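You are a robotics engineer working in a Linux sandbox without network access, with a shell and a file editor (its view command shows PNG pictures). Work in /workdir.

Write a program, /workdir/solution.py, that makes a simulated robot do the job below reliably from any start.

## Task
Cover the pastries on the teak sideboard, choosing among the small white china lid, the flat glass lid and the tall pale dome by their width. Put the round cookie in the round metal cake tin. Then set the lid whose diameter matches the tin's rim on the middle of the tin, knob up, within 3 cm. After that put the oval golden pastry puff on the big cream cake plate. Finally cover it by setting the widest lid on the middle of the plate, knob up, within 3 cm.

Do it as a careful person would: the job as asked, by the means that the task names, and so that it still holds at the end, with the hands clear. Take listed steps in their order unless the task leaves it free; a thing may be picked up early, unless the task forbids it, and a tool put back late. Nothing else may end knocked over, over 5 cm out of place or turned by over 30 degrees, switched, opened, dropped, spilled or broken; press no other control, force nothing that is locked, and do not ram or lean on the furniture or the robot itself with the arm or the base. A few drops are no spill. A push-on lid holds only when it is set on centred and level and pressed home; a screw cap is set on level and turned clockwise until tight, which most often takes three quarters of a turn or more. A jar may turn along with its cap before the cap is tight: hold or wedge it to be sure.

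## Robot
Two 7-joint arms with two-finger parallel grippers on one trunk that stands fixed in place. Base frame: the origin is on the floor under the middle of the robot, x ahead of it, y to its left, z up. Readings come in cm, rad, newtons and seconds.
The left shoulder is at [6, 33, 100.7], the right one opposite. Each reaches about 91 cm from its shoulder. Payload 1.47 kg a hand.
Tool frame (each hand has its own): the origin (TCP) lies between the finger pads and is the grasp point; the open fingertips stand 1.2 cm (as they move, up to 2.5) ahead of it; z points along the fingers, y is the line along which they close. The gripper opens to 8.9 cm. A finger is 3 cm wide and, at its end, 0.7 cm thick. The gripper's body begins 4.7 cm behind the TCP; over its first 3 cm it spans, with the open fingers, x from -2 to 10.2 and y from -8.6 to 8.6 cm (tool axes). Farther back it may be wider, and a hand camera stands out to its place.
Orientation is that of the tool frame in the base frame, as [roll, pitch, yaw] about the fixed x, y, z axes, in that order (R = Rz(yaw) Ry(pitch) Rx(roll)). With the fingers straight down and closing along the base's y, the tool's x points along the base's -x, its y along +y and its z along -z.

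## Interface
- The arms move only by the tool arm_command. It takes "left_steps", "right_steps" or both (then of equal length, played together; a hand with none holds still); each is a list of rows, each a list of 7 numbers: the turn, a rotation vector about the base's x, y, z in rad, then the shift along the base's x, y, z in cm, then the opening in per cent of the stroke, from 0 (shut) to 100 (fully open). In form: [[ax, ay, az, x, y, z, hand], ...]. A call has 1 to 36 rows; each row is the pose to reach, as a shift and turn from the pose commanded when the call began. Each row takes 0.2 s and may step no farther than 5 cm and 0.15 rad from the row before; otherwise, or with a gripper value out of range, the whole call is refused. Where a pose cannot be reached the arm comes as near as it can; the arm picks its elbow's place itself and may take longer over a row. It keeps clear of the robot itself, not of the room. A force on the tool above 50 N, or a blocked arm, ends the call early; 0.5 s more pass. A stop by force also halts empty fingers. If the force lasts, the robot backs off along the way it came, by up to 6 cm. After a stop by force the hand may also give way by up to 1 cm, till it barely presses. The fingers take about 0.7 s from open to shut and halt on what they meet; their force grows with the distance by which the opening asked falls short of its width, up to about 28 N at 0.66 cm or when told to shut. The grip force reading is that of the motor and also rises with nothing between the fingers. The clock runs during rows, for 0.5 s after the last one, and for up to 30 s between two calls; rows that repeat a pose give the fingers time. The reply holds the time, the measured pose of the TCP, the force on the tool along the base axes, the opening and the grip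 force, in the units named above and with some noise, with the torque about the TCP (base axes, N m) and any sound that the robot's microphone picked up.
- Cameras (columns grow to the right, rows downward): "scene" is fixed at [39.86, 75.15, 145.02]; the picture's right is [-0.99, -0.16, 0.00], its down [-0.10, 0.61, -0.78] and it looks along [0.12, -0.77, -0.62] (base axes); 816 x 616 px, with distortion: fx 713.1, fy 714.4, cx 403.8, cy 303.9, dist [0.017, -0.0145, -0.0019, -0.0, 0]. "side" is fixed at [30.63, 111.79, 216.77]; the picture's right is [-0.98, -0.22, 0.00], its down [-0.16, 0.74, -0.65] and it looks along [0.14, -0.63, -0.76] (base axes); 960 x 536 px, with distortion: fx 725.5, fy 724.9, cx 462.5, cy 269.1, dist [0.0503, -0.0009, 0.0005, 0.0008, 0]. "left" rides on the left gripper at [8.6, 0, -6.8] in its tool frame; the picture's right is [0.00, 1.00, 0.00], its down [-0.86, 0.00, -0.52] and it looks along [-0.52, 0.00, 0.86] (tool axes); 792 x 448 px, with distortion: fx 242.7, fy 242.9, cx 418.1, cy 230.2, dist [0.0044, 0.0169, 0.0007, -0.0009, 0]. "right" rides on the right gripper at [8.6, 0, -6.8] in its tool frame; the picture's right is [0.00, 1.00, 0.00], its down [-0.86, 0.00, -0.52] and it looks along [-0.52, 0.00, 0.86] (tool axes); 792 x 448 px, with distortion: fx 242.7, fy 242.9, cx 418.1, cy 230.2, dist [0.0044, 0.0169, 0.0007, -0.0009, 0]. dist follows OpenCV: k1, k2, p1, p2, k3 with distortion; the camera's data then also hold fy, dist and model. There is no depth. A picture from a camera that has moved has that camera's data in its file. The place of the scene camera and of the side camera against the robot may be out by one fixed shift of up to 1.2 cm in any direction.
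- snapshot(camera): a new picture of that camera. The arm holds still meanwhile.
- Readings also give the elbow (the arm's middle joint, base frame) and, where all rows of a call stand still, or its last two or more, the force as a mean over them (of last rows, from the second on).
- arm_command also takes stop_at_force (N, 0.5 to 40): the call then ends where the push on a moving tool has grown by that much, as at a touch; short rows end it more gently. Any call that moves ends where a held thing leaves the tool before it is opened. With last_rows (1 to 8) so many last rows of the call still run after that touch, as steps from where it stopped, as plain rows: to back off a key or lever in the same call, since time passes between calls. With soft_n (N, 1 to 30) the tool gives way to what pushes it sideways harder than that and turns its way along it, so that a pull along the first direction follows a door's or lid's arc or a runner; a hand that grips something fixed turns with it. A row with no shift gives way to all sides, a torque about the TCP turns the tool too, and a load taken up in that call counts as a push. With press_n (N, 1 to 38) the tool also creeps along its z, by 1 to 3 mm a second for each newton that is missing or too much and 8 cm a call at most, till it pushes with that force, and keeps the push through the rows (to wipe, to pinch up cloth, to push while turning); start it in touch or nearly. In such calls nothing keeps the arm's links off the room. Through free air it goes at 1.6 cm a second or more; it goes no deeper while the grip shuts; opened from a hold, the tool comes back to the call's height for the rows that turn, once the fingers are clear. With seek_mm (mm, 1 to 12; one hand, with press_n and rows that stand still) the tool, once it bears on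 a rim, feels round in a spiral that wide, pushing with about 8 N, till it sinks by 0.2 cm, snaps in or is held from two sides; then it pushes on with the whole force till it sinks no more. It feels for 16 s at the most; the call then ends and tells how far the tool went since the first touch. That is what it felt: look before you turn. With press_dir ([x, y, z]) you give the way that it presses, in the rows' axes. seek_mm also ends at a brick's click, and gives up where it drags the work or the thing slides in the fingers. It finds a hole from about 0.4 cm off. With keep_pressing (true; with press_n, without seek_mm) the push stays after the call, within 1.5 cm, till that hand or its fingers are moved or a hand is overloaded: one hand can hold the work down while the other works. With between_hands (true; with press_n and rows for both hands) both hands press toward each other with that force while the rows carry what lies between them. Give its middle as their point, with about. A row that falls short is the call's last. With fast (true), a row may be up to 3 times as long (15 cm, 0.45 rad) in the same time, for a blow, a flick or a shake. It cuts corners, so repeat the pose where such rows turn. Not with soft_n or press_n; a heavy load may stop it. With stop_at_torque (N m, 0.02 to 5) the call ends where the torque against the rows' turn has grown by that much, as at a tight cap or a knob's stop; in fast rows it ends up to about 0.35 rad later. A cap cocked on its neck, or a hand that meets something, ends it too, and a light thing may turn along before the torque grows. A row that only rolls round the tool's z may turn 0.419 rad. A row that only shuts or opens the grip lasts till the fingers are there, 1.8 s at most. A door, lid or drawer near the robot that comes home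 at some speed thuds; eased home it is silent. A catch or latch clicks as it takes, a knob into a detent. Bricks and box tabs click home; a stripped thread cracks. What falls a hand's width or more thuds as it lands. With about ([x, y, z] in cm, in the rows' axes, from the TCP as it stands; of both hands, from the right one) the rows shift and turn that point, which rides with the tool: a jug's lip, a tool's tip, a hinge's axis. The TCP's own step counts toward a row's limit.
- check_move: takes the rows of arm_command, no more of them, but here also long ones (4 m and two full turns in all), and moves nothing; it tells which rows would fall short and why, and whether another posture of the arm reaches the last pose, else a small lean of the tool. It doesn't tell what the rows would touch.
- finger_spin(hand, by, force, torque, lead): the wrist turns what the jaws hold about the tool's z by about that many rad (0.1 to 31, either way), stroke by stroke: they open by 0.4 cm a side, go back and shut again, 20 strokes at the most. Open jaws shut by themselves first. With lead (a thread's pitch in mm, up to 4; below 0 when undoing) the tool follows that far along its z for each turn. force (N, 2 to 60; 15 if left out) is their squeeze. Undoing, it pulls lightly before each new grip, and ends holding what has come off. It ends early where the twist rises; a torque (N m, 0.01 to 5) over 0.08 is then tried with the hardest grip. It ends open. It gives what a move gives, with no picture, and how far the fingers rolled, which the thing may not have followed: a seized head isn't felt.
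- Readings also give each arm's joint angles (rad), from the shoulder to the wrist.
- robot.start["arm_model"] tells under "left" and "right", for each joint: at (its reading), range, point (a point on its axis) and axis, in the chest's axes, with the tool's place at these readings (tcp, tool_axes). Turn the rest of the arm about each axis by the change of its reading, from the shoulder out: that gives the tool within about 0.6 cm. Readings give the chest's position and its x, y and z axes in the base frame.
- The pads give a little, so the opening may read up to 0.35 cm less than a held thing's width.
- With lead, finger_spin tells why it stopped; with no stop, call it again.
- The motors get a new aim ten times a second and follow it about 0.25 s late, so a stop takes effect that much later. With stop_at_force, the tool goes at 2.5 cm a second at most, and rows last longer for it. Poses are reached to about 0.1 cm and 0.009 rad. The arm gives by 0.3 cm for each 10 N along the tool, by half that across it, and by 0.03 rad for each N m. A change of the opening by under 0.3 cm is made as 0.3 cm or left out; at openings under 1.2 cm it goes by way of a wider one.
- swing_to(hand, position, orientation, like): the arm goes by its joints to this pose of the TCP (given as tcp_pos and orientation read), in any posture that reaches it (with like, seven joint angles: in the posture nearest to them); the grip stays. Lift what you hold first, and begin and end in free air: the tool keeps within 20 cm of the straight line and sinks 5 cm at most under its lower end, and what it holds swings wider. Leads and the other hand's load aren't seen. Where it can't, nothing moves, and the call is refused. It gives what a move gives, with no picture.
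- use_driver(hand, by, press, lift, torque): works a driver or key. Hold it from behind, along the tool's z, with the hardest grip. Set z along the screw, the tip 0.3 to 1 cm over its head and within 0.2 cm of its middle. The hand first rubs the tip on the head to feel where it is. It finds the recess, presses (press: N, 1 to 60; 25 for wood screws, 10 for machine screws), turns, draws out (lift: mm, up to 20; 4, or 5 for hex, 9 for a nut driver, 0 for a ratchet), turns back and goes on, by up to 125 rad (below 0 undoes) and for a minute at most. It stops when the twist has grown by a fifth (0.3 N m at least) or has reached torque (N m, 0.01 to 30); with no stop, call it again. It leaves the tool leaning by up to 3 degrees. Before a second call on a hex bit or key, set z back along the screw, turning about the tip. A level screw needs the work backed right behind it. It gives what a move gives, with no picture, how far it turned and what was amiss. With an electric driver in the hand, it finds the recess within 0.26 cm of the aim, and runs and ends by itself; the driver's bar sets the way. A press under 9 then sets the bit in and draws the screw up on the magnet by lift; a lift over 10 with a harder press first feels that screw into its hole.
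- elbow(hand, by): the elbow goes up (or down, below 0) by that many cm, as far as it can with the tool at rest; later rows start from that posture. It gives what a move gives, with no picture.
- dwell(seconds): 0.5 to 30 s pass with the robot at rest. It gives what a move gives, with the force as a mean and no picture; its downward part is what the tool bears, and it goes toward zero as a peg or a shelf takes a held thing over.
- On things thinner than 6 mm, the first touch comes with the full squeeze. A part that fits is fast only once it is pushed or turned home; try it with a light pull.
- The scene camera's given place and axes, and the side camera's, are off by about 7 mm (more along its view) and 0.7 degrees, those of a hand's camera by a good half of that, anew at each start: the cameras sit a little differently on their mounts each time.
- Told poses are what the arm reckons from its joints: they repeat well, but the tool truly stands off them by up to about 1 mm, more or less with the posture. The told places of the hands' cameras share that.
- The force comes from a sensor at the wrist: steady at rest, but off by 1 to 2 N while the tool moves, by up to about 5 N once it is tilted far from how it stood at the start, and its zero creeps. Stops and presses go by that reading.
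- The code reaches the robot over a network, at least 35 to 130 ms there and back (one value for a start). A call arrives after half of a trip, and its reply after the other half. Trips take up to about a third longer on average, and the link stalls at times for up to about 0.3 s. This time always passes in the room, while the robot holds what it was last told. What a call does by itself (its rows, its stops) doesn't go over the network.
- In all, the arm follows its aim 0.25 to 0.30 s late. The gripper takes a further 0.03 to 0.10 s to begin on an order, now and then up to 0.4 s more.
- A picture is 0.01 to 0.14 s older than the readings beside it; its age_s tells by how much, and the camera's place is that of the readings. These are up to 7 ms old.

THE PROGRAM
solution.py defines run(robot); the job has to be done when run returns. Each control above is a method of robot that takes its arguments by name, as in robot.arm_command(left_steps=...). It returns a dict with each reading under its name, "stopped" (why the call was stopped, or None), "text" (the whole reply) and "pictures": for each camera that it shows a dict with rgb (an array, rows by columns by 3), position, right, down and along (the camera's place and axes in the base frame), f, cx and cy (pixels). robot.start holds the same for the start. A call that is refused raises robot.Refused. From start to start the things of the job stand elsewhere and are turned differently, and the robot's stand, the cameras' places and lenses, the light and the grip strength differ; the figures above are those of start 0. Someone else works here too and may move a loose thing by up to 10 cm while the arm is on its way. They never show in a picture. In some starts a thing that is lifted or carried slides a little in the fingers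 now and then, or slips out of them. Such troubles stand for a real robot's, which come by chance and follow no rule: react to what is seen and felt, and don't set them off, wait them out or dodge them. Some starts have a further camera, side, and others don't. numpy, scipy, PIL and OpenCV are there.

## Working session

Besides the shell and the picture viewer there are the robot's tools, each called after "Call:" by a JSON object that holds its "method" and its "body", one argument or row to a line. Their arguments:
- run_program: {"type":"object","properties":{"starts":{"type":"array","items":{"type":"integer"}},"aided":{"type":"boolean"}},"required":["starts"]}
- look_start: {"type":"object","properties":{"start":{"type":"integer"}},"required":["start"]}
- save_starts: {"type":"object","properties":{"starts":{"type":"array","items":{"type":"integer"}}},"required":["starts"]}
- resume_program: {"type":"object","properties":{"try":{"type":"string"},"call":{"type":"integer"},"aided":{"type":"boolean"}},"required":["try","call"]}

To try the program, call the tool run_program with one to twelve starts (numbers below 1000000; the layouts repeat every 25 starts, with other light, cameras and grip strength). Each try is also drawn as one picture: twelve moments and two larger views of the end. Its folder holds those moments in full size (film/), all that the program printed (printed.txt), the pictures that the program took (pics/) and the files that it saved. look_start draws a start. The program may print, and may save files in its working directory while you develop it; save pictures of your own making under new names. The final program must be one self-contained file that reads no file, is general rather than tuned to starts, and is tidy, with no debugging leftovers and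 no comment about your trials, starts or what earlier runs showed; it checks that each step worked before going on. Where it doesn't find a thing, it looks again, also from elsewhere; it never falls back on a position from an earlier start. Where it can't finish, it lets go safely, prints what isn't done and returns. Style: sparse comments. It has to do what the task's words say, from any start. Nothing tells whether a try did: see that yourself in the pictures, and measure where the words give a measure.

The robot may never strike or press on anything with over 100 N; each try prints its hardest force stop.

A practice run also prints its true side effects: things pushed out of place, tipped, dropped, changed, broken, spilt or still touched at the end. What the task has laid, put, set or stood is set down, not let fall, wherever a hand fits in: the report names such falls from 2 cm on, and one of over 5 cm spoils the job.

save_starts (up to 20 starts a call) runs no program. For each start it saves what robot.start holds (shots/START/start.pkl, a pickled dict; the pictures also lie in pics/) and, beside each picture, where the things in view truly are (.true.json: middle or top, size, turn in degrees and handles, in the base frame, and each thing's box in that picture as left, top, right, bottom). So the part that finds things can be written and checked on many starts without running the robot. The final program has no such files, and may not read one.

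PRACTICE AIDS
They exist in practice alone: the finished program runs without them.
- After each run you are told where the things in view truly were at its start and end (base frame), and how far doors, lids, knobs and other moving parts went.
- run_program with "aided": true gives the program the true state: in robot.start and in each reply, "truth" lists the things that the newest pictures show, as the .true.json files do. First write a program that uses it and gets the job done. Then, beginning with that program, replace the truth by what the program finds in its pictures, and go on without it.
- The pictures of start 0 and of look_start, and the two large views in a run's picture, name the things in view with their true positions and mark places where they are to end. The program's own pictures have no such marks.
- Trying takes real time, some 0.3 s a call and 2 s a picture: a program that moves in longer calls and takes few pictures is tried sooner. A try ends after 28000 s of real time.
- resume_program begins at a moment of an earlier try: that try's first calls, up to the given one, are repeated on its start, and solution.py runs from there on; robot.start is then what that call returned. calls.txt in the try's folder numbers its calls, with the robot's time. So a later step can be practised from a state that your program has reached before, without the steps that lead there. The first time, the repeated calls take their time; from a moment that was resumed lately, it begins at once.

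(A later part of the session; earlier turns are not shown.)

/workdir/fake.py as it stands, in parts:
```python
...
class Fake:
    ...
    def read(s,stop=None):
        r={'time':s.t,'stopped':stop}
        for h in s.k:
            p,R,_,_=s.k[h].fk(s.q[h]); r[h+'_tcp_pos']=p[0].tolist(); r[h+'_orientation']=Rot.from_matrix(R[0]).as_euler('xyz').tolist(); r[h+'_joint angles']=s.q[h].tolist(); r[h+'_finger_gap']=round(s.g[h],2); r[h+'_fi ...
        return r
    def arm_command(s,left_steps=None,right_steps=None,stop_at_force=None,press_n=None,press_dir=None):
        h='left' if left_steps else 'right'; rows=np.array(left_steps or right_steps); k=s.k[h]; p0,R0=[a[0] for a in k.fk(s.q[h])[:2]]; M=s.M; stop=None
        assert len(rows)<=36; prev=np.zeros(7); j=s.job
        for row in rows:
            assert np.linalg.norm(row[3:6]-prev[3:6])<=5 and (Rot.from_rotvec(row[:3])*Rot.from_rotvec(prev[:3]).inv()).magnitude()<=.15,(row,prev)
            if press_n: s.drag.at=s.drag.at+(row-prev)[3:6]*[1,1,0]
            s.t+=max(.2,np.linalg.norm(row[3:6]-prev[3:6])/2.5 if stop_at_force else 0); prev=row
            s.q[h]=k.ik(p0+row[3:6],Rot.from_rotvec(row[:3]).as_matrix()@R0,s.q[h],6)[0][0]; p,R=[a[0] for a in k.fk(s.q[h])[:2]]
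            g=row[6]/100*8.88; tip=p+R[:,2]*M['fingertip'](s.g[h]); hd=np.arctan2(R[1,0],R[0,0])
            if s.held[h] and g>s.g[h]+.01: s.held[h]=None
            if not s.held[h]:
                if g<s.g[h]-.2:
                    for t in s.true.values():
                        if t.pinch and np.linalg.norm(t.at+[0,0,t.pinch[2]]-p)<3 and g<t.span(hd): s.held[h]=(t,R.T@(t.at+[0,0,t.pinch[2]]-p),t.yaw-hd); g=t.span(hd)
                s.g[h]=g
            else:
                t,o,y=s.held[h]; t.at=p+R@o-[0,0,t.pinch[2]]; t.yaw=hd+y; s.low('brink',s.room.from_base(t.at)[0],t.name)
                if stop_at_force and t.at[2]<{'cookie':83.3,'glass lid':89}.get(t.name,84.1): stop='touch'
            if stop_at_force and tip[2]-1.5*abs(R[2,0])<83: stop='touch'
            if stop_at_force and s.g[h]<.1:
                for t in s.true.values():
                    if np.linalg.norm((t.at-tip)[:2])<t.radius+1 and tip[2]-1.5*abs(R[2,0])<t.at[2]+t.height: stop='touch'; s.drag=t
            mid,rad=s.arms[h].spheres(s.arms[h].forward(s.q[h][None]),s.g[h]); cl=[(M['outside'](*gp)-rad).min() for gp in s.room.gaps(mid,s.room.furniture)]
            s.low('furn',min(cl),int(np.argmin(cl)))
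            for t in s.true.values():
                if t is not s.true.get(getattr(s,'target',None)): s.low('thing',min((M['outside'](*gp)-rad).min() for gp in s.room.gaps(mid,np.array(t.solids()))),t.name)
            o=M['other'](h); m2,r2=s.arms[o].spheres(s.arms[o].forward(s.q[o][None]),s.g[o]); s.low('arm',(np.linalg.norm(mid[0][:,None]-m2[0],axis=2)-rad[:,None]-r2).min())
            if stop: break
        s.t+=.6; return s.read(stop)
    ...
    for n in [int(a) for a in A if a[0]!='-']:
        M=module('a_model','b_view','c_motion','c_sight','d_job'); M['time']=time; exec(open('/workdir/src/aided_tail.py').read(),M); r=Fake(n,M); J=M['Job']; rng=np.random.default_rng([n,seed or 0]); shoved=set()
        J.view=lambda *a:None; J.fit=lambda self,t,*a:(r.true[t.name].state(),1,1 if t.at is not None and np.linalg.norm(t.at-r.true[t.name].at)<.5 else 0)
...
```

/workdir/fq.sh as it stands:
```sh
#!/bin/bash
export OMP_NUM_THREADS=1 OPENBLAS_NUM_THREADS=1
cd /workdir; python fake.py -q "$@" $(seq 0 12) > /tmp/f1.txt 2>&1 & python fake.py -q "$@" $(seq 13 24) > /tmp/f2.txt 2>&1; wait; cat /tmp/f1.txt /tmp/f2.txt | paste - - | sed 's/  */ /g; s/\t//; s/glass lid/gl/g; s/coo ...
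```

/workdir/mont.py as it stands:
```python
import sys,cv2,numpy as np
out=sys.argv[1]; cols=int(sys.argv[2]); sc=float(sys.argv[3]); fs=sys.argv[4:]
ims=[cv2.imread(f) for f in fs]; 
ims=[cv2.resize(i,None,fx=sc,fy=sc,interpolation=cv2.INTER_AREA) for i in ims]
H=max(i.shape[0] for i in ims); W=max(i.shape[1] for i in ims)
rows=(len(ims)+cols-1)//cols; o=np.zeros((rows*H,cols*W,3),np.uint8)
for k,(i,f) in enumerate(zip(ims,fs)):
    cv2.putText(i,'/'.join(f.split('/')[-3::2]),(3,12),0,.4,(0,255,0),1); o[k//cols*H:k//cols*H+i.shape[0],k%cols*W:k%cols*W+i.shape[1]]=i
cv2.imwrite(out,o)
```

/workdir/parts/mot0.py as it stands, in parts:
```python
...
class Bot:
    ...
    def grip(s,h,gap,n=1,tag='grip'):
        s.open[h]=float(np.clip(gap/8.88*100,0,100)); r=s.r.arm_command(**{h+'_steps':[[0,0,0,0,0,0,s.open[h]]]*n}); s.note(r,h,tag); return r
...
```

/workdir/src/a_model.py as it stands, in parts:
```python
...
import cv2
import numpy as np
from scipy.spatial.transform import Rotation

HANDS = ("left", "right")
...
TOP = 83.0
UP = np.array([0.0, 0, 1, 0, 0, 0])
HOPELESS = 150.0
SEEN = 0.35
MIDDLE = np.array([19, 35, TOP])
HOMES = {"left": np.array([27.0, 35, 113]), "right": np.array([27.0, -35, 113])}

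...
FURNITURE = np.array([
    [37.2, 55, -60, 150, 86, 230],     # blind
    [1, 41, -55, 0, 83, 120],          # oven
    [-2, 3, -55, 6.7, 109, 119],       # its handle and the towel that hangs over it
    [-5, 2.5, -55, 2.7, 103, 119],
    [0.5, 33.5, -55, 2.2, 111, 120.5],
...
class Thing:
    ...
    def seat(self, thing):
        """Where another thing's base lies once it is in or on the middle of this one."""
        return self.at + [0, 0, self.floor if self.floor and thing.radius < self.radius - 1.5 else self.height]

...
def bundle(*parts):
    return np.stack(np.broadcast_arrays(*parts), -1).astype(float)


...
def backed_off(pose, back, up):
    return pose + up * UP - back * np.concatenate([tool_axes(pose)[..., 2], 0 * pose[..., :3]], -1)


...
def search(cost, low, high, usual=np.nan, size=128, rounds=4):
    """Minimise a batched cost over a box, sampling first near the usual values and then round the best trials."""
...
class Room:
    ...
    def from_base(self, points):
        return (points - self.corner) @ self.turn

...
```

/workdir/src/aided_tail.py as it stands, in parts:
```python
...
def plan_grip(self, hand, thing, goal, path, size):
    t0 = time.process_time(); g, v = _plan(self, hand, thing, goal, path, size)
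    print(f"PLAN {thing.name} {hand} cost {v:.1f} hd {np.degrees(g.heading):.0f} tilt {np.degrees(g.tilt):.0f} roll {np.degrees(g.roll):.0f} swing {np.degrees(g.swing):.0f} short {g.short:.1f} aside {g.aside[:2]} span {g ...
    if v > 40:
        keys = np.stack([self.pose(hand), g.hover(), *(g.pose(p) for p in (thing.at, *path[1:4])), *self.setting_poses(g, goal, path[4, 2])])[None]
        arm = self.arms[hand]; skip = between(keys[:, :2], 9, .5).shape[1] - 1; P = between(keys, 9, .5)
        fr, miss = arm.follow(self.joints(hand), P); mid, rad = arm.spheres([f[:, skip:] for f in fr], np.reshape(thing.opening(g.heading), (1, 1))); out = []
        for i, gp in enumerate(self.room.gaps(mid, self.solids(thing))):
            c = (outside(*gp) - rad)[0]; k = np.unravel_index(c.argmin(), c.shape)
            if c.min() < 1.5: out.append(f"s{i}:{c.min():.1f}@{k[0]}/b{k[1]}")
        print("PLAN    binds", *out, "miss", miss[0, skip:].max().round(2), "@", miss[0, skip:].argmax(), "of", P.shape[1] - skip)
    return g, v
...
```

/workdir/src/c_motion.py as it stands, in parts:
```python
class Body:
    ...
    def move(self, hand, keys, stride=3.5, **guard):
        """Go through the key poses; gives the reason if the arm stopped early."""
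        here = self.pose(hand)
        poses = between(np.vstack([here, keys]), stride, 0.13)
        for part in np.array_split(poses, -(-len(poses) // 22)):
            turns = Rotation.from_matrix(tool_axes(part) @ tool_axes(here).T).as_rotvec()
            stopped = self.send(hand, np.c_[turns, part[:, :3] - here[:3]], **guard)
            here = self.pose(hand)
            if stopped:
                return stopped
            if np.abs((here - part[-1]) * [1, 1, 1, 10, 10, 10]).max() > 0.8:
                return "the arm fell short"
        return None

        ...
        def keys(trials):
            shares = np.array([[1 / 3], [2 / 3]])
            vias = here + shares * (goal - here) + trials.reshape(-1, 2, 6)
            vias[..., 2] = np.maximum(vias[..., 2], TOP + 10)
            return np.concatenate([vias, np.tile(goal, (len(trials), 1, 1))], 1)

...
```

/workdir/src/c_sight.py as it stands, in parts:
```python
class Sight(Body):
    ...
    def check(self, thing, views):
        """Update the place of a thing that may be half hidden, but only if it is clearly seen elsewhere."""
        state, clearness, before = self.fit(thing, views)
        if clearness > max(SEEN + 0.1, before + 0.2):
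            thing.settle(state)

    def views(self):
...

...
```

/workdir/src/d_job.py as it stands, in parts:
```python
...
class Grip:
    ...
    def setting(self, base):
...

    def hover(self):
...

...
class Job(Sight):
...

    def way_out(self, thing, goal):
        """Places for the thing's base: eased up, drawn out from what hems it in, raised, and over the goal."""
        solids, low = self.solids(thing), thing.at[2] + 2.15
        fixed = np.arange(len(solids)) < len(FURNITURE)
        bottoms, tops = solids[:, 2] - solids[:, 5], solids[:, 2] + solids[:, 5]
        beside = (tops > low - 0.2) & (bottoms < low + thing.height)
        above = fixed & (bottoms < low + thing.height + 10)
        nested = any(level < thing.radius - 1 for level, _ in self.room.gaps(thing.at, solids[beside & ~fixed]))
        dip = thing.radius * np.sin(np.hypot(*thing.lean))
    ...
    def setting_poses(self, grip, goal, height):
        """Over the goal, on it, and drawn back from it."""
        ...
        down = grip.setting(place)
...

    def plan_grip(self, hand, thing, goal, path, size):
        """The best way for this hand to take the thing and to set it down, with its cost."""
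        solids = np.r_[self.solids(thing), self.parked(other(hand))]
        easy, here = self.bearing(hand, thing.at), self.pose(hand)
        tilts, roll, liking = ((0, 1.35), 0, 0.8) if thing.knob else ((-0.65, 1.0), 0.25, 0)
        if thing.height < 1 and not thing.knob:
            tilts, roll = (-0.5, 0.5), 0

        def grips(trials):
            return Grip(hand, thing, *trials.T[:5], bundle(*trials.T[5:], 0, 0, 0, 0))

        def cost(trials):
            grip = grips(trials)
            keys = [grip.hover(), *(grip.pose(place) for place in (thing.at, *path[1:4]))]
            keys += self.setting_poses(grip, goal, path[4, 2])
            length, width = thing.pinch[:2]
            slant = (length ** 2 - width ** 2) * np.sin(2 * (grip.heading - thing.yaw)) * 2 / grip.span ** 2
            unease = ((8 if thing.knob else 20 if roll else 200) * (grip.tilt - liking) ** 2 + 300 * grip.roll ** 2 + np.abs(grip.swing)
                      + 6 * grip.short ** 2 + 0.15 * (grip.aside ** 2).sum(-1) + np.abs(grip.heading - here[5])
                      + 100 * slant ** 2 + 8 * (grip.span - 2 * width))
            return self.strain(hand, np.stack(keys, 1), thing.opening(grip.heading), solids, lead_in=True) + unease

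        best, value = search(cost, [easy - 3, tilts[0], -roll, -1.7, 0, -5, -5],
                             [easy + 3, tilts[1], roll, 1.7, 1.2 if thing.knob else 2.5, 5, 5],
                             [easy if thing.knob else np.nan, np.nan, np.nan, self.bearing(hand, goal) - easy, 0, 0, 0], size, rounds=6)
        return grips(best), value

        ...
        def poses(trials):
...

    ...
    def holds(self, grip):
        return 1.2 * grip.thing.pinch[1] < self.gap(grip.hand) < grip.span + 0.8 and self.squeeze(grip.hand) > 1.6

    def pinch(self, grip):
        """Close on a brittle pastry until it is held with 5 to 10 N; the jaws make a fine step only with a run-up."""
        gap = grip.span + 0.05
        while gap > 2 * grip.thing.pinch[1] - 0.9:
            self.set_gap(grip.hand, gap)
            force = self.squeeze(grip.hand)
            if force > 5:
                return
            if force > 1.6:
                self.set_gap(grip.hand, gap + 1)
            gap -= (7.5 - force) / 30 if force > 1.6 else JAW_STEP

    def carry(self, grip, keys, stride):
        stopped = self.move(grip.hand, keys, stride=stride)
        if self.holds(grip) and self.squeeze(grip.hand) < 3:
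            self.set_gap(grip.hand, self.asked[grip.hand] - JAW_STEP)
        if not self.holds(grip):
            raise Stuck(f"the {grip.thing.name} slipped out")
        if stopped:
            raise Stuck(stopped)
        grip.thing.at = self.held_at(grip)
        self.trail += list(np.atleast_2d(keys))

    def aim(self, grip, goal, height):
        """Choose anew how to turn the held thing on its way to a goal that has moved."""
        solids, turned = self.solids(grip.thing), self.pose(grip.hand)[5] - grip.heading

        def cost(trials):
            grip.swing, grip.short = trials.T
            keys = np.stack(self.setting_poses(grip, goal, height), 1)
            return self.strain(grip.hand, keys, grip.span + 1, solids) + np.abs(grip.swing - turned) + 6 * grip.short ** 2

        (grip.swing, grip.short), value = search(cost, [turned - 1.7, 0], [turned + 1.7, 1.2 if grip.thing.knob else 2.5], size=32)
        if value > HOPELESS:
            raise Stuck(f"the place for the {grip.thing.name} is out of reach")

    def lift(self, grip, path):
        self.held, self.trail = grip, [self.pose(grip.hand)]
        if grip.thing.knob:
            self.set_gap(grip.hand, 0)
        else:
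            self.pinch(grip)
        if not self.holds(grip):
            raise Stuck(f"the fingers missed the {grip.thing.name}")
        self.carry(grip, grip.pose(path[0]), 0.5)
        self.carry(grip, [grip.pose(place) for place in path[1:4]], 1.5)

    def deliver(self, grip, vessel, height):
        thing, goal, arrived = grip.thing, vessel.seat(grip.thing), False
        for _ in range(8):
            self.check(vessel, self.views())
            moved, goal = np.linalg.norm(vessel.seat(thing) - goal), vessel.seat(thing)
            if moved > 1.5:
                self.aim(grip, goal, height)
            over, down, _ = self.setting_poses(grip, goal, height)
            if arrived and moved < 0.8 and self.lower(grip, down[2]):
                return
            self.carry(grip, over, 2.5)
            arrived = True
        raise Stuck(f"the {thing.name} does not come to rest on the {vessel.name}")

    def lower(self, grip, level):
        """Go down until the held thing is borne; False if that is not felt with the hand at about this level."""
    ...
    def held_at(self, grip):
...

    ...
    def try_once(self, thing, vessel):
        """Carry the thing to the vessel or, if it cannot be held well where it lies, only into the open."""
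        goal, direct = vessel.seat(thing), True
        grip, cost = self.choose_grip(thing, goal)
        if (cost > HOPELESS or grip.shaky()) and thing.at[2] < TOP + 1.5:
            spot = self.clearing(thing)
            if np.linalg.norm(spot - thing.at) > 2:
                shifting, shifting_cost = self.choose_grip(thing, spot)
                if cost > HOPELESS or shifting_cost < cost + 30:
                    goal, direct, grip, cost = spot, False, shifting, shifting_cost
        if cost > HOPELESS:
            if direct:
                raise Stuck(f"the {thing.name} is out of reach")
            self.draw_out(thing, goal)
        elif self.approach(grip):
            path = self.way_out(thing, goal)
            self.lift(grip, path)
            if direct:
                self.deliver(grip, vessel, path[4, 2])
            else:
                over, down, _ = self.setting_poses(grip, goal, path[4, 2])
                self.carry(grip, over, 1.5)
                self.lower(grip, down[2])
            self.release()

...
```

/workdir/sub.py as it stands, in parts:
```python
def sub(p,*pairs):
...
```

View /workdir/start0/pics/000_scene.png

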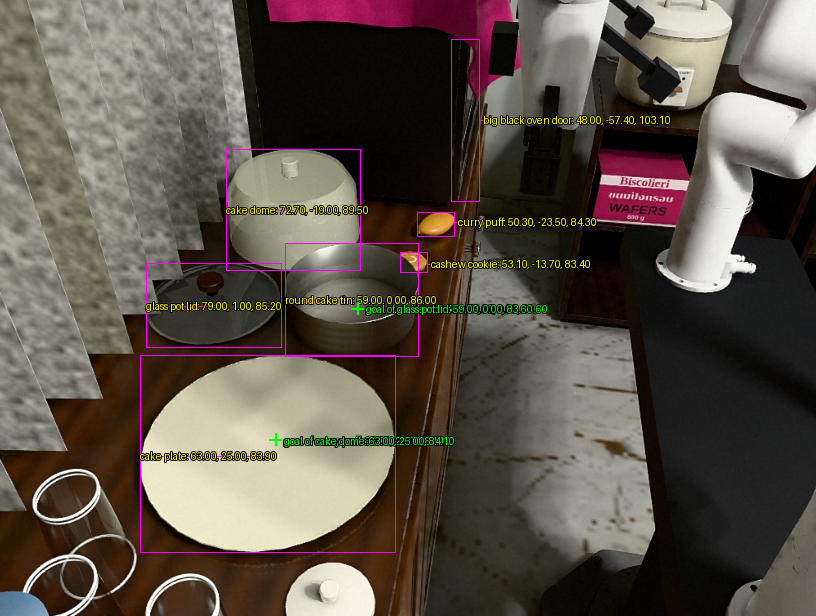

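```bash
cd /workdir; cat sub.py; mkdir -p bak; cp -r src bak/src_018; cat > /tmp/e.py <<'EOF'
from sub import sub
sub('src/a_model.py', ("import numpy as np\nfrom scipy.spatial", "import numpy as np\nfrom scipy.ndimage import maximum_filter1d\nfrom scipy.spatial"))
sub('src/c_motion.py', ("        for part in np.array_split(poses, -(-len(poses) // 22)):", "        most = 36 if np.ptp(poses[:, 5]) < 2 else 22     # rows a call, which must turn by less than half a circle\n        for part in np.array_split(poses, -(-len(poses) // most)):"))
s=open('src/d_job.py').read()
a=s.index("    def way_out("); b=s.index("    def plan_grip(")
s=s[:a]+'''    def arch(self, thing, start, goal):
        """How far to raise the thing over the straight way to the goal, at even steps, to just clear what is beneath."""
        solids = self.solids(thing)[len(FURNITURE):] * [1, 1, 1, 1, 1, 1, 1, 0]
        points = np.linspace(start, goal + 0 * start, 41, axis=-2)
        beneath = np.stack([level < thing.radius + 1.5 for level, _ in self.room.gaps(points, solids)], -1)
        ground = np.where(beneath, solids[:, 2] + solids[:, 5], TOP + 0.8).max(-1)
        clearance = 1.4 + thing.radius * np.sin(np.hypot(*thing.lean))
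        return (maximum_filter1d(ground, 11, mode="nearest") + clearance - points[..., 2])[..., ::5]

    def way_out(self, thing, goal):
        """Places for the thing's base by which it is drawn out from what hems it in, just above where it lies."""
        solids, start = self.solids(thing), thing.at + [0, 0, 2.15]
        fixed = np.arange(len(solids)) < len(FURNITURE)
        bottoms, tops = solids[:, 2] - solids[:, 5], solids[:, 2] + solids[:, 5]
        beside = (tops > start[2] - 0.2) & (bottoms < start[2] + thing.height)
        above = fixed & (bottoms < start[2] + thing.height + 10)
        if any(level < thing.radius - 1 for level, _ in self.room.gaps(thing.at, solids[beside & ~fixed])):
            return np.array([start, start])

        def places(trials):
            return start + bundle(trials[..., ::2], trials[..., 1::2], 0)

        def cost(trials):
            stops = np.concatenate([places(0 * trials[:, :2]), places(trials), np.tile(goal, (len(trials), 1, 1))], 1)
            points = np.linspace(stops[:, 1:], stops[:, :-1], 10, endpoint=False, axis=2)
            gaps = np.stack([level for level, _ in self.room.gaps(points, solids)], -1) - thing.radius
            close = np.maximum(0, 2.5 - gaps) ** 2 + 10 * np.maximum(0, 0.5 - gaps)
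            tight = close[:, :2][..., beside].reshape(len(trials), 20, -1)
            cramped = (np.maximum(0, [[6], [14]] - (gaps[:, :2, 0][..., above] + thing.radius)) * [[0.6], [0.25]]) ** 2
            brink = np.maximum(0, thing.radius + 5 - self.room.from_base(stops[:, 1:3])[..., 0]) ** 2
            return ((tight.max(1) + tight.mean(1)).sum(1) + 3 * close[:, 1, 0][:, above].sum(1) + cramped.sum((1, 2))
                    + close[:, 2][..., above].max(1).sum(1) + 0.4 * self.arch(thing, stops[:, 2], goal).mean(1)
                    + 0.5 * brink.sum(1) + 0.15 * np.linalg.norm(np.diff(stops[:, :3], axis=1), axis=-1).sum(1))

        return places(search(cost, [-5, -5, -18, -18], [5, 5, 18, 18], usual=0, size=256, rounds=6)[0])

    def way_over(self, grip, pose, start, goal):
        """From a pose that holds the thing at `start`: the poses along its arch, on the goal, and drawn back."""
        toward = (self.arms[grip.hand].points[0] - goal) * [1, 1, 0]
        down = grip.setting(goal + np.multiply.outer(grip.short, toward / np.linalg.norm(toward)))
        rises = self.arch(grip.thing, start, goal)
        way = [pose + share * (down - pose) + rise * UP for share, rise in zip(np.linspace(0, 1, len(rises)), rises)]
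        return [*way, down, backed_off(down, 5, 5)]

'''+s[b:]
open('src/d_job.py','w').write(s)
sub('src/d_job.py',
("""            keys = [grip.hover(), *(grip.pose(place) for place in (thing.at, *path[1:4]))]
            keys += self.setting_poses(grip, goal, path[4, 2])
""","""            keys = [grip.hover(), *(grip.pose(place) for place in (thing.at, *path))]
            keys += self.way_over(grip, keys[-1], path[-1], goal)
"""),
("""    def aim(self, grip, goal, height):
        \"\"\"Choose anew how to turn the held thing on its way to a goal that has moved.\"\"\"
        solids, turned = self.solids(grip.thing), self.pose(grip.hand)[5] - grip.heading
""","""    def aim(self, grip, goal):
        \"\"\"Choose anew how to turn the held thing on its way to a goal that has moved.\"\"\"
        solids, pose = self.solids(grip.thing), self.pose(grip.hand)
        turned = pose[5] - grip.heading
"""),
("np.stack(self.setting_poses(grip, goal, height), 1)","np.stack(self.way_over(grip, pose, grip.thing.at, goal), 1)"),
("""        self.carry(grip, grip.pose(path[0]), 0.5)
        self.carry(grip, [grip.pose(place) for place in path[1:4]], 1.5)

    def deliver(self, grip, vessel, height):
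        thing, goal, arrived = grip.thing, vessel.seat(grip.thing), False
        for _ in range(8):
            self.check(vessel, self.views())
            moved, goal = np.linalg.norm(vessel.seat(thing) - goal), vessel.seat(thing)
            if moved > 1.5:
                self.aim(grip, goal, height)
            over, down, _ = self.setting_poses(grip, goal, height)
            if arrived and moved < 0.8 and self.lower(grip, down[2]):
                return
            self.carry(grip, over, 2.5)
            arrived = True
""","""        self.carry(grip, [grip.pose(grip.thing.at) + 1.05 * UP], 0.5)
        self.carry(grip, [grip.pose(place) for place in path], 1.5)

    def cross(self, grip, goal):
        \"\"\"Carry the held thing to just over the goal; gives the hand's height for setting it down.\"\"\"
        *way, down, _ = self.way_over(grip, self.pose(grip.hand), self.held_at(grip), goal)
        self.carry(grip, way, 3)
        return down[2]

    def deliver(self, grip, vessel):
        thing = grip.thing
        for _ in range(6):
            goal = vessel.seat(thing)
            level = self.cross(grip, goal)
            self.check(vessel, self.views())
            moved = np.linalg.norm(vessel.seat(thing) - goal)
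            if moved < 0.8 and self.lower(grip, level):
                return
            if moved > 1.5:
                self.aim(grip, vessel.seat(thing))
"""),
("self.trail += list(np.atleast_2d(keys))","self.trail += keys"),
("""            path = self.way_out(thing, goal)
            self.lift(grip, path)
            if direct:
                self.deliver(grip, vessel, path[4, 2])
            else:
                over, down, _ = self.setting_poses(grip, goal, path[4, 2])
                self.carry(grip, over, 1.5)
                self.lower(grip, down[2])
""","""            self.lift(grip, self.way_out(thing, goal))
            if direct:
                self.deliver(grip, vessel)
            else:
                self.lower(grip, self.cross(grip, goal))
"""),
("        while gap > 2 * grip.thing.pinch[1] - 0.9:","        while gap > 1.1 * grip.thing.pinch[1]:"),
("return 1.2 * grip.thing.pinch[1] < self.gap","return 1.1 * grip.thing.pinch[1] < self.gap"),
)
sub('src/aided_tail.py',("V {(path[1:3, :2] - thing.at[:2]).ravel().round(1)} H {path[4, 2]:.1f}","V {(path[:, :2] - thing.at[:2]).ravel().round(1)} H {self.arch(thing, path[-1], goal).round()}"),
("*(g.pose(p) for p in (thing.at, *path[1:4])), *self.setting_poses(g, goal, path[4, 2])]","*(g.pose(p) for p in (thing.at, *path)), *self.way_over(g, g.pose(path[-1]), path[-1], goal)]"))
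EOF
python /tmp/e.py; PYTHONPATH=/workdir python /tmp/e.py 2>&1 | tail -3; python fake.py 0 22
```

```text
def sub(p,*pairs):
    s=open(p).read()
    for a,b in pairs:
        assert s.count(a)==1,(s.count(a),a); s=s.replace(a,b)
    open(p,'w').write(s)
    assert s.count(a)==1,(s.count(a),a); s=s.replace(a,b)
           ^^^^^^^^^^^^^
AssertionError: (0, 'import numpy as np\nfrom scipy.spatial')
== 0 t=102 cpu=6 furn(1.4, 0) thing(1.1, 'tin') arm(14.1,) brink(4.8, 'puff')
cookie left cost 10.8 hd 47 tilt 1 roll 0 swing 2 short 0.0 span 4.9 skew -34 V [0. 0. 0. 0.] H [0. 5. 6. 6. 6. 6. 7. 7. 7.]
CHOSE cookie l11
glass lid left cost 10.4 hd -9 tilt 45 roll 0 swing -3 short 0.0 span 3.5 skew -9 V [-0.7  5.  -7.7 18. ] H [1. 5. 4. 4. 3. 3. 2. 2. 1.]
CHOSE glass lid l10
puff left cost 30.7 hd -127 tilt 30 roll 4 swing 84 short 0.0 span 3.8 skew 1 V [3.4 3.1 3.5 4.7] H [ 0.  6. 10. 10. 10. 10.  6.  2.  2.]
puff right cost 65.0 hd -66 tilt 35 roll -10 swing 86 short 0.5 span 6.3 skew 62 V [3.4 3.1 3.5 4.7] H [ 0.  6. 10. 10. 10. 10.  6.  2.  2.]
   binds miss 3.34 @ 0 of 17
CHOSE puff l31
dome left cost 0.1 hd -44 tilt 46 roll 0 swing -0 short 0.0 span 2.4 skew -44 V [-4.3  0.  -2.6  1. ] H [ 6. 10. 10. 10. 10. 10. 10.  7.  7.]
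CHOSE dome l0
== 22 t=120 cpu=13 furn(0.9, 1) thing(0.9, 'dome') arm(7.3,) brink(4.6, 'cookie')
cookie left cost 11.4 hd -65 tilt -1 roll 0 swing -12 short 0.0 span 4.9 skew 36 V [ 2.8 -1.4  2.9 -1.6] H [0. 0. 6. 6. 6. 6. 7. 7. 7.]
CHOSE cookie l11
glass lid left cost 10.5 hd -13 tilt 45 roll 0 swing 1 short 0.0 span 3.5 skew -13 V [-0.7  5.  -7.7 18. ] H [1. 5. 4. 4. 3. 3. 2. 2. 1.]
CHOSE glass lid l11
puff left cost 61.7 hd -35 tilt 30 roll -2 swing 48 short 0.0 span 6.4 skew 66 V [-1.5  2.6 -1.9  5.7] H [ 0.  6. 10. 10. 10. 10.  6.  2.  2.]
   binds s1:0.5@2/b15 s15:1.0@2/b0 miss 0.05 @ 5 of 17
puff right cost 115.9 hd -39 tilt 47 roll -13 swing 63 short 0.7 span 6.3 skew 62 V [-1.5  2.6 -1.9  5.7] H [ 0.  6. 10. 10. 10. 10.  6.  2.  2.]
   binds s9:1.4@4/b5 s13:1.3@4/b5 s15:0.1@2/b5 miss 0.04 @ 14 of 17
puff left cost 43.9 hd 77 tilt -13 roll -12 swing 33 short 0.1 span 3.8 skew -2 V [-1.5  2.6 -1.9  5.7] H [ 0.  6. 10. 10. 10. 10.  6.  2.  2.]
   binds s15:0.1@2/b15 miss 0.05 @ 5 of 17
CHOSE puff l44!
CLEAR puff 9
puff left cost 64.8 hd -43 tilt 32 roll 4 swing 28 short 0.1 span 6.1 skew 58 V [-1.3  2.4 -1.6  7.2] H [0. 0. 1. 1. 1. 1. 2. 2. 2.]
   binds s1:0.7@2/b15 s15:1.0@2/b5 miss 0.05 @ 5 of 17
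puff right cost 125.3 hd -50 tilt 45 roll -2 swing 28 short 0.1 span 5.8 skew 51 V [-1.3  2.4 -1.6  7.2] H [0. 0. 1. 1. 1. 1. 2. 2. 2.]
   binds s2:0.2@2/b29 s9:1.1@7/b5 s13:0.9@7/b5 s15:0.1@2/b5 miss 0.02 @ 1 of 17
puff left cost 64.7 hd -44 tilt 33 roll 4 swing 33 short 0.0 span 6.1 skew 57 V [-1.3  2.4 -1.6  7.2] H [0. 0. 1. 1. 1. 1. 2. 2. 2.]
   binds s1:0.9@2/b15 s15:0.9@2/b5 miss 0.05 @ 5 of 17
puff right cost 110.8 hd -64 tilt 46 roll 8 swing -9 short 0.4 span 5.1 skew 37 V [-1.3  2.4 -1.6  7.2] H [0. 0. 1. 1. 1. 1. 2. 2. 2.]
   binds s2:0.8@2/b29 s15:0.1@2/b5 miss 3.39 @ 0 of 17
CHOSE puff l65!
puff left cost 8.9 hd -68 tilt 18 roll 6 swing -6 short 0.2 span 3.8 skew 1 V [1.3 0.7 1.5 0.7] H [ 5.  5.  9.  9. 10. 10.  6.  2.  2.]
CHOSE puff l9
dome left cost 0.4 hd -63 tilt 46 roll 0 swing -0 short 0.0 span 2.4 skew -63 V [-4.3  0.  -2.6  1. ] H [ 6. 10. 10. 10. 10. 10. 10.  7.  7.]
CHOSE dome l0
```

```bash
cd /workdir; cat > /tmp/e.py <<'EOF'
from sub import sub
sub('src/d_job.py',
('''        """How far to raise the thing over the straight way to the goal, at even steps, to just clear what is beneath."""
''','''        """How far above the straight way to the goal the thing just clears what is beneath, at each of the SHARES."""
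'''),
("""        clearance = 1.4 + thing.radius * np.sin(np.hypot(*thing.lean))
        return (maximum_filter1d(ground, 11, mode="nearest") + clearance - points[..., 2])[..., ::5]
""","""        steps = maximum_filter1d(ground, 11, mode="nearest") - points[..., 2]
        clearance = 1.4 + thing.radius * np.sin(np.hypot(*thing.lean))
        return np.concatenate([steps[..., ::5], ground[..., -1:] - goal[2]], -1) + clearance
"""),
("""        rises = self.arch(grip.thing, start, goal)
        way = [pose + share * (down - pose) + rise * UP for share, rise in zip(np.linspace(0, 1, len(rises)), rises)]
""","""        way = [pose + share * (down - pose) + rise * UP for share, rise in zip(SHARES, self.arch(grip.thing, start, goal))]
"""))
sub('src/a_model.py',("SEEN = 0.35\n","SEEN = 0.35\nSHARES = np.r_[0:9, 8] / 8     # of a carry's way; at its end the hand sinks straight down\n"))
EOF
PYTHONPATH=/workdir python /tmp/e.py; time ./fq.sh
```

```text
== 0 t=102 cpu=4 furn 1.4 0 thing 1.1 tin arm 14.1 brink 4.8 puff ck l11 | gl l10 | puff l30 | dome l1 |
== 1 t=110 cpu=6 furn 0.8 2 thing 0.7 tin arm 9.8 brink 4.3 puff ck l25 | gl l12 | puff l10 | dome l0 |
== 2 t=123 cpu=11 furn 1.4 0 thing 1.1 tin arm 12.1 brink 6.9 puff ck l16 | gl l10 | puff l37! | CLEAR puff 7 | puff l37! | puff l11 | dome l2 |
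== 3 t=102 cpu=5 furn 1.4 0 thing 1.1 tin arm 12.7 brink 4.2 puff ck l11 | gl l10 | puff l24 | dome l2 |
== 4 t=102 cpu=5 furn -0.4 2 thing 1.1 tin arm 13.6 brink 9.3 puff ck l17 | gl l10 | puff l13 | dome l1 |
== 5 t=120 cpu=11 furn 1.4 0 thing 1.1 tin arm 13.3 brink 7.0 puff ck l12 | gl l10 | puff l42! | CLEAR puff 7 | puff l44! | puff l10 | dome l1 |
== 6 t=104 cpu=5 furn 1.5 0 thing 0.9 tin arm 13.0 brink 5.1 puff ck l18 | gl l12 | puff l13 | dome l0 |
== 7 t=121 cpu=6 furn 1.1 1 thing 1.1 tin arm 5.7 brink 4.7 ck ck l12 | gl l10 | puff l29! | CLEAR puff 6 | puff l24 | puff l10 | dome l2 |
== 8 t=123 cpu=12 furn 1.6 1 thing 1.1 tin arm 10.5 brink 4.7 puff ck l11 | gl l10 | puff l42! | CLEAR puff 8 | puff l43! | puff l11 | dome l1 |
== 9 t=102 cpu=8 furn 0.0 3 thing 1.1 tin arm 7.7 brink 3.5 ck ck l20 | gl l10 | puff l37 | dome l0 |
== 10 t=124 cpu=26 furn 0.1 0 thing 0.3 dome arm 24.1 brink 5.5 ck ck r66 | gl r27 | puff r91! | CLEAR puff 7 | puff r103! | puff r67! | CLEAR puff 0 | dome r2 |
== 11 t=127 cpu=11 furn 0.4 0 thing 0.3 tin arm 17.4 brink 7.0 puff ck l33 | gl l19 | puff l39! | CLEAR puff 6 | puff l39! | puff l10 | dome l1 |
== 12 t=109 cpu=9 furn 1.2 0 thing 0.0 tin arm 12.2 brink 3.8 puff ck l42 | gl l12 | puff l10 | dome l1 |
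== 13 t=105 cpu=5 furn 1.4 0 thing 1.1 tin arm 11.3 brink 6.1 puff ck l16 | gl l12 | puff l15 | dome l0 |
== 14 t=104 cpu=6 furn -0.1 2 thing 1.1 tin arm 12.9 brink 4.1 ck ck l12 | gl l10 | puff l22 | dome l1 |
== 15 t=99 cpu=6 furn 1.5 0 thing 0.9 dome arm 8.6 brink 5.0 puff ck l35 | gl l10 | puff l17 | dome l2 |
== 16 t=106 cpu=8 furn 1.4 0 thing 0.7 tin arm 11.9 brink 5.5 puff ck l28 | gl l12 | puff l15 | dome l2 |
== 17 t=123 cpu=8 furn 1.6 0 thing 1.1 tin arm 9.9 brink 4.2 puff ck l11 | gl l10 | puff l37! | CLEAR puff 7 | puff l37! | puff l11 | dome l1 |
== 18 t=120 cpu=7 furn 1.6 0 thing 0.7 dome arm 11.5 brink 6.8 puff ck l11 | gl l10 | puff l23! | CLEAR puff 7 | puff l36! | puff l8 | dome l1 |
== 19 t=107 cpu=7 furn 0.2 0 thing 0.5 tin arm 23.0 brink 8.5 puff ck l37 | gl l33 | puff l23 | dome r7 |
== 20 t=105 cpu=9 furn 0.5 2 thing 0.4 tin arm 6.0 brink 6.4 puff ck l28 | gl l11 | puff l45 | dome l1 |
== 21 t=123 cpu=8 furn 0.2 1 thing 0.7 dome arm 5.1 brink 7.0 puff ck l25 | gl l12 | puff l36! | CLEAR puff 9 | puff l34 | puff l10 | dome l0 |
== 22 t=121 cpu=13 furn 0.8 1 thing 1.0 dome arm 7.3 brink 4.6 ck ck l11 | gl l10 | puff l39! | CLEAR puff 9 | puff l64! | puff l9 | dome l0 |
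== 23 t=123 cpu=11 furn -0.6 2 thing 0.2 dome arm 13.2 brink 3.9 ck ck l11 | gl l11 | puff l54! | CLEAR puff 8 | puff l55! | puff l7 | dome l0 |
== 24 t=100 cpu=6 furn 1.4 0 thing 0.8 tin arm 12.5 brink 8.1 puff ck l26 | gl l10 | puff l9 | dome l0 |
real	2m4.391s
user	3m34.467s
sys	0m2.506s
```

```bash
cd /workdir; grep -n "DROP dome" -A60 runs/018_start0/trace.txt | cut -c1-170 | head -60; ls runs/018_start0/pics | tail -60 | tr '\n' ' '
```

```text
197:DROP dome [66.74  0.77 94.83]
198-#166 227.6 l n1 [ 66.63   1.59 108.52] [  0.  49. -70.] F[0.3, 0.3, 0.3] gap 0.0 22.5N  
199-Trying again: the dome slipped out
200-#167 228.8 l n1 [ 66.63   1.59 108.52] [  0.  49. -70.] F[0.2, 0.2, 0.2] gap 4.37 0.0N  
201-#168 229.9 l n3 [ 65.31   5.19 116.8 ] [  0.  49. -70.] F[0.4, 0.4, 0.2] gap 4.37 0.0N  
202-   FIT dome v3 #171 0.61 (was 0.00) [59.54 27.52 84.95] yaw 0 lean [0. 3.] moved 29.3 err 28.5 tilt 16 cpu 1.5
203-PLAN dome left cost 0.2 hd -70 tilt 44 roll 0 swing 0 short 0.0 aside [0.37 0.01] span 2.4 skew -70 V [ 1.1 -0.3  1.1 -0.3] H 88.6 cpu 0.30
204-CHOSE dome l0
205-#172 235.7 l n10 [ 59.35  31.88 107.23] [ -4.  42. -67.] F[0.4, 0.4, 0.3] gap 4.76 0.1N  
206-   FIT dome v1 #173 0.74 (was 0.10) [62.9  26.27 86.  ] yaw 0 lean [ -6. -10.] moved 3.7 err 28.0 tilt 16 cpu 0.5
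207-   FIT china lid v1 #173 0.82 (was 0.59) [51.85 42.03 83.  ] yaw 0 lean [0. 0.] moved 0.5 err 0.2 tilt 0 cpu 0.0
208-   FIT glass lid v1 #173 0.22 (was 0.00) [49.98 -2.07 88.72] yaw 0 lean [  8. -41.] moved 9.6 err 10.7 tilt 0 cpu 0.4
209-   FIT dome v3 #176 0.71 (was 0.16) [61.73 26.92 86.1 ] yaw 0 lean [3. 7.] moved 1.3 err 27.8 tilt 16 cpu 1.5
210-PLAN dome left cost 0.1 hd -67 tilt 46 roll 0 swing 1 short 0.0 aside [-0.07 -0.12] span 2.4 skew -67 V [0. 0. 0. 0.] H 89.4 cpu 0.27
211-CHOSE dome l0
212-#177 241.1 l n3 [ 61.84  30.62 108.27] [ -7.  41. -62.] F[0.3, 0.4, 0.1] gap 4.76 0.0N  
213-   FIT dome v1 #178 0.46 (was 0.19) [63.57 25.78 84.74] yaw 0 lean [7. 0.] moved 2.6 err 26.3 tilt 16 cpu 0.4
214-   FIT china lid v1 #178 0.81 (was 0.79) [51.86 42.13 83.  ] yaw 0 lean [0. 0.] moved 0.1 err 0.2 tilt 0 cpu 0.0
215-   FIT glass lid v1 #178 0.21 (was 0.00) [47.77 -4.61 87.21] yaw 0 lean [ 11. -28.] moved 12.6 err 13.4 tilt 0 cpu 0.2
216-   FIT dome v3 #181 0.62 (was 0.13) [63.04 26.22 86.1 ] yaw 0 lean [0. 1.] moved 1.5 err 27.4 tilt 16 cpu 1.5
217-PLAN dome left cost 0.0 hd -63 tilt 45 roll 0 swing 0 short 0.0 aside [-0.01 -0.08] span 2.4 skew -63 V [0. 0. 0. 0.] H 88.2 cpu 0.29
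218-CHOSE dome l0
219-#182 245.5 l n3 [ 61.11  30.54 108.13] [ -1.  45. -62.] F[0.7, 0.2, 0.0] gap 4.76 0.1N  
220-   FIT dome v1 #183 0.66 (was 0.08) [63.02 26.12 86.1 ] yaw 0 lean [-2. -7.] moved 0.1 err 27.5 tilt 16 cpu 0.1
221-   FIT china lid v1 #183 0.46 (was 0.46) [51.86 41.98 83.  ] yaw 0 lean [0. 0.] moved 0.0 err 0.1 tilt 0 cpu 0.1
222-   FIT glass lid v1 #183 0.25 (was 0.00) [ 62.21 -15.51  86.53] yaw 0 lean [14. 13.] moved 16.0 err 17.0 tilt 0 cpu 0.4
223-#184 250.2 l n2 [ 60.37  28.57 102.  ] [  7.  50. -69.] F[1.0, -0.1, -0.6] gap 4.76 0.0N  
224-   FIT dome v1 #185 0.65 (was 0.23) [62.63 25.76 84.58] yaw 0 lean [-3. -9.] moved 1.6 err 27.2 tilt 16 cpu 0.1
225-#186 251.6 l n3 [ 58.81  31.15 108.56] [  7.  50. -69.] F[0.1, 0.2, -0.3] gap 4.76 0.2N  
226-   FIT dome v3 #189 0.58 (was 0.35) [61.19 26.45 86.1 ] yaw 0 lean [1. 5.] moved 2.2 err 27.4 tilt 16 cpu 1.5
227-PLAN dome left cost 0.1 hd -69 tilt 49 roll 0 swing 1 short 0.0 aside [-0.07 -0.42] span 2.4 skew -69 V [0. 0. 0. 0.] H 89.0 cpu 0.29
228-CHOSE dome l0
229-#190 255.2 l n3 [ 60.92  30.58 107.95] [ -7.  46. -64.] F[0.3, 0.0, 0.0] gap 4.76 0.1N  
230-   FIT dome v1 #191 0.68 (was 0.26) [63.14 26.19 86.1 ] yaw 0 lean [-5. -7.] moved 2.0 err 27.9 tilt 16 cpu 0.5
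231-   FIT china lid v1 #191 0.45 (was 0.44) [51.97 41.98 83.  ] yaw 0 lean [0. 0.] moved 0.1 err 0.0 tilt 0 cpu 0.1
232-   FIT glass lid v1 #191 0.24 (was 0.00) [ 61.95 -15.27  86.78] yaw 0 lean [14. 12.] moved 15.7 err 16.6 tilt 0 cpu 0.3
233-   FIT dome v3 #194 0.52 (was 0.10) [62.94 26.37 85.5 ] yaw 0 lean [ 7. -1.] moved 0.7 err 26.7 tilt 16 cpu 1.5
234-PLAN dome left cost 0.2 hd -60 tilt 49 roll 0 swing 2 short 0.0 aside [0.4  0.19] span 2.4 skew -60 V [0. 0. 0. 0.] H 89.3 cpu 0.28
235-CHOSE dome l0
236-#195 259.8 l n3 [ 60.13  28.83 107.44] [  7.  43. -65.] F[0.2, -0.1, 0.3] gap 4.76 0.0N  
237-   FIT dome v1 #196 0.66 (was 0.26) [61.53 25.41 86.1 ] yaw 0 lean [-4.  8.] moved 1.8 err 27.0 tilt 16 cpu 0.5
238-   FIT china lid v1 #196 0.33 (was 0.32) [51.97 42.01 83.  ] yaw 0 lean [0. 0.] moved 0.1 err 0.0 tilt 0 cpu 0.2
239-   FIT glass lid v1 #196 0.20 (was 0.00) [49.18 -4.42 88.37] yaw 0 lean [ 11. -30.] moved 11.1 err 12.0 tilt 0 cpu 0.4
240-   FIT dome v3 #199 0.71 (was 0.16) [61.49 25.46 86.1 ] yaw 0 lean [-3.  9.] moved 0.1 err 26.9 tilt 16 cpu 1.4
241-PLAN dome left cost 0.2 hd -65 tilt 47 roll 0 swing -2 short 0.0 aside [-0.26  0.08] span 2.4 skew -65 V [0. 0. 0. 0.] H 89.6 cpu 0.29
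242-CHOSE dome l0
243-#200 264.8 l n5 [ 61.79  30.91 107.95] [-13.  45. -56.] F[0.5, -0.2, 0.8] gap 4.76 0.2N  
244-   FIT dome v1 #201 0.59 (was 0.11) [63.01 26.68 86.1 ] yaw 0 lean [0. 2.] moved 2.0 err 27.9 tilt 16 cpu 0.5
245-   FIT china lid v1 #201 0.37 (was 0.37) [51.91 42.02 83.  ] yaw 0 lean [0. 0.] moved 0.1 err 0.1 tilt 0 cpu 0.1
246-   FIT glass lid v1 #201 0.24 (was 0.00) [ 61.1  -15.72  86.74] yaw 0 lean [13. 12.] moved 16.0 err 16.9 tilt 0 cpu 0.3
247-   FIT dome v3 #204 0.65 (was 0.04) [62.87 26.97 86.1 ] yaw 0 lean [6. 6.] moved 0.3 err 27.6 tilt 16 cpu 1.5
248-PLAN dome left cost 0.1 hd -56 tilt 48 roll 0 swing -0 short 0.0 aside [ 0.3  -0.04] span 2.4 skew -56 V [0. 0. 0. 0.] H 89.5 cpu 0.28
249-CHOSE dome l0
250-#205 269.3 l n3 [ 62.09  29.49 108.24] [ -2.  40. -54.] F[0.4, 0.6, -0.4] gap 4.76 0.0N  
251-   FIT dome v1 #206 0.66 (was 0.17) [63.39 25.68 86.1 ] yaw 0 lean [-2. -5.] moved 1.4 err 27.2 tilt 16 cpu 0.4
252-   FIT china lid v1 #206 0.55 (was 0.53) [51.96 41.97 83.  ] yaw 0 lean [0. 0.] moved 0.1 err 0.0 tilt 0 cpu 0.1
253-   FIT glass lid v1 #206 0.21 (was 0.00) [48.2  -5.04 87.75] yaw 0 lean [ 11. -28.] moved 12.3 err 13.2 tilt 0 cpu 0.3
254-   FIT dome v3 #209 0.65 (was 0.04) [62.49 25.59 86.1 ] yaw 0 lean [-3. 11.] moved 0.9 err 27.3 tilt 16 cpu 1.8
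255-PLAN dome left cost 0.1 hd -54 tilt 49 roll 0 swing -1 short 0.0 aside [0.01 0.12] span 2.4 skew -54 V [0. 0. 0. 0.] H 90.1 cpu 0.32
256-CHOSE dome l0
210_scene.json 210_scene.png 211_side.json 211_side.png 213_left.json 213_left.png 214_left.json 214_left.png 215_scene.json 215_scene.png 216_side.json 216_side.png 218_left.json 218_left.png 219_left.json 219_left.png 220_scene.json 220_scene.png 221_side.json 221_side.png 223_left.json 223_left.png 224_left.json 224_left.png 225_scene.json 225_scene.png 226_side.json 226_side.png 228_left.json 228_left.png 229_left.json 229_left.png 230_scene.json 230_scene.png 231_side.json 231_side.png 233_left.json 233_left.png 234_left.json 234_left.png 235_scene.json 235_scene.png 236_side.json 236_side.png 238_left.json 238_left.png 239_left.json 239_left.png 240_scene.json 240_scene.png 241_side.json 241_side.png 243_left.json 243_left.png 244_left.json 244_left.png 245_scene.json 245_scene.png 246_side.json 246_side.png 
```

```bash
cd /workdir; sed -i "s/s.low('furn',min(cl),int(np.argmin(cl)))/s.low('furn',min(cl),int(np.argmin(cl)),'b%d'%np.argmin((M['outside'](*list(s.room.gaps(mid,s.room.furniture))[int(np.argmin(cl))])-rad)),getattr(s,'target','-'),'t%.0f'%s.t,'held'*bool(s.held[h]))/" fake.py; python fake.py -q 4 14 23 9 | grep ==; python mont.py m.png 2 0.8 runs/018_start0/pics/{169_left,170_scene,171_side,173_left}.png
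```

```text
== 4 t=102 cpu=5 furn(-0.4, 2, 'b8', '-', 't0', '') thing(1.1, 'tin') arm(13.6,) brink(9.3, 'puff')
== 14 t=104 cpu=4 furn(-0.1, 2, 'b5', '-', 't0', '') thing(1.1, 'tin') arm(12.9,) brink(4.1, 'cookie')
== 23 t=123 cpu=9 furn(-0.6, 2, 'b9', '-', 't0', '') thing(0.2, 'dome') arm(13.2,) brink(3.9, 'cookie')
== 9 t=102 cpu=7 furn(0.0, 3, 'b5', '-', 't0', '') thing(1.1, 'tin') arm(7.7,) brink(3.5, 'cookie')[ WARN:0@0.018] global loadsave.cpp:275 findDecoder imread_('runs/018_start0/pics/169_left.png'): can't open/read file: check file path/integrity
[ WARN:0@0.019] global loadsave.cpp:275 findDecoder imread_('runs/018_start0/pics/170_scene.png'): can't open/read file: check file path/integrity
[ WARN:0@0.019] global loadsave.cpp:275 findDecoder imread_('runs/018_start0/pics/171_side.png'): can't open/read file: check file path/integrity
[ WARN:0@0.019] global loadsave.cpp:275 findDecoder imread_('runs/018_start0/pics/173_left.png'): can't open/read file: check file path/integrity
Traceback (most recent call last):
  File "/workdir/mont.py", line 4, in <module>
    ims=[cv2.resize(i,None,fx=sc,fy=sc,interpolation=cv2.INTER_AREA) for i in ims]
         ~~~~~~~~~~^^^^^^^^^^^^^^^^^^^^^^^^^^^^^^^^^^^^^^^^^^^^^^^^^
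cv2.error: OpenCV(4.12.0) /io/opencv/modules/imgproc/src/resize.cpp:4208: error: (-215:Assertion failed) !ssize.empty() in function 'resize'
```

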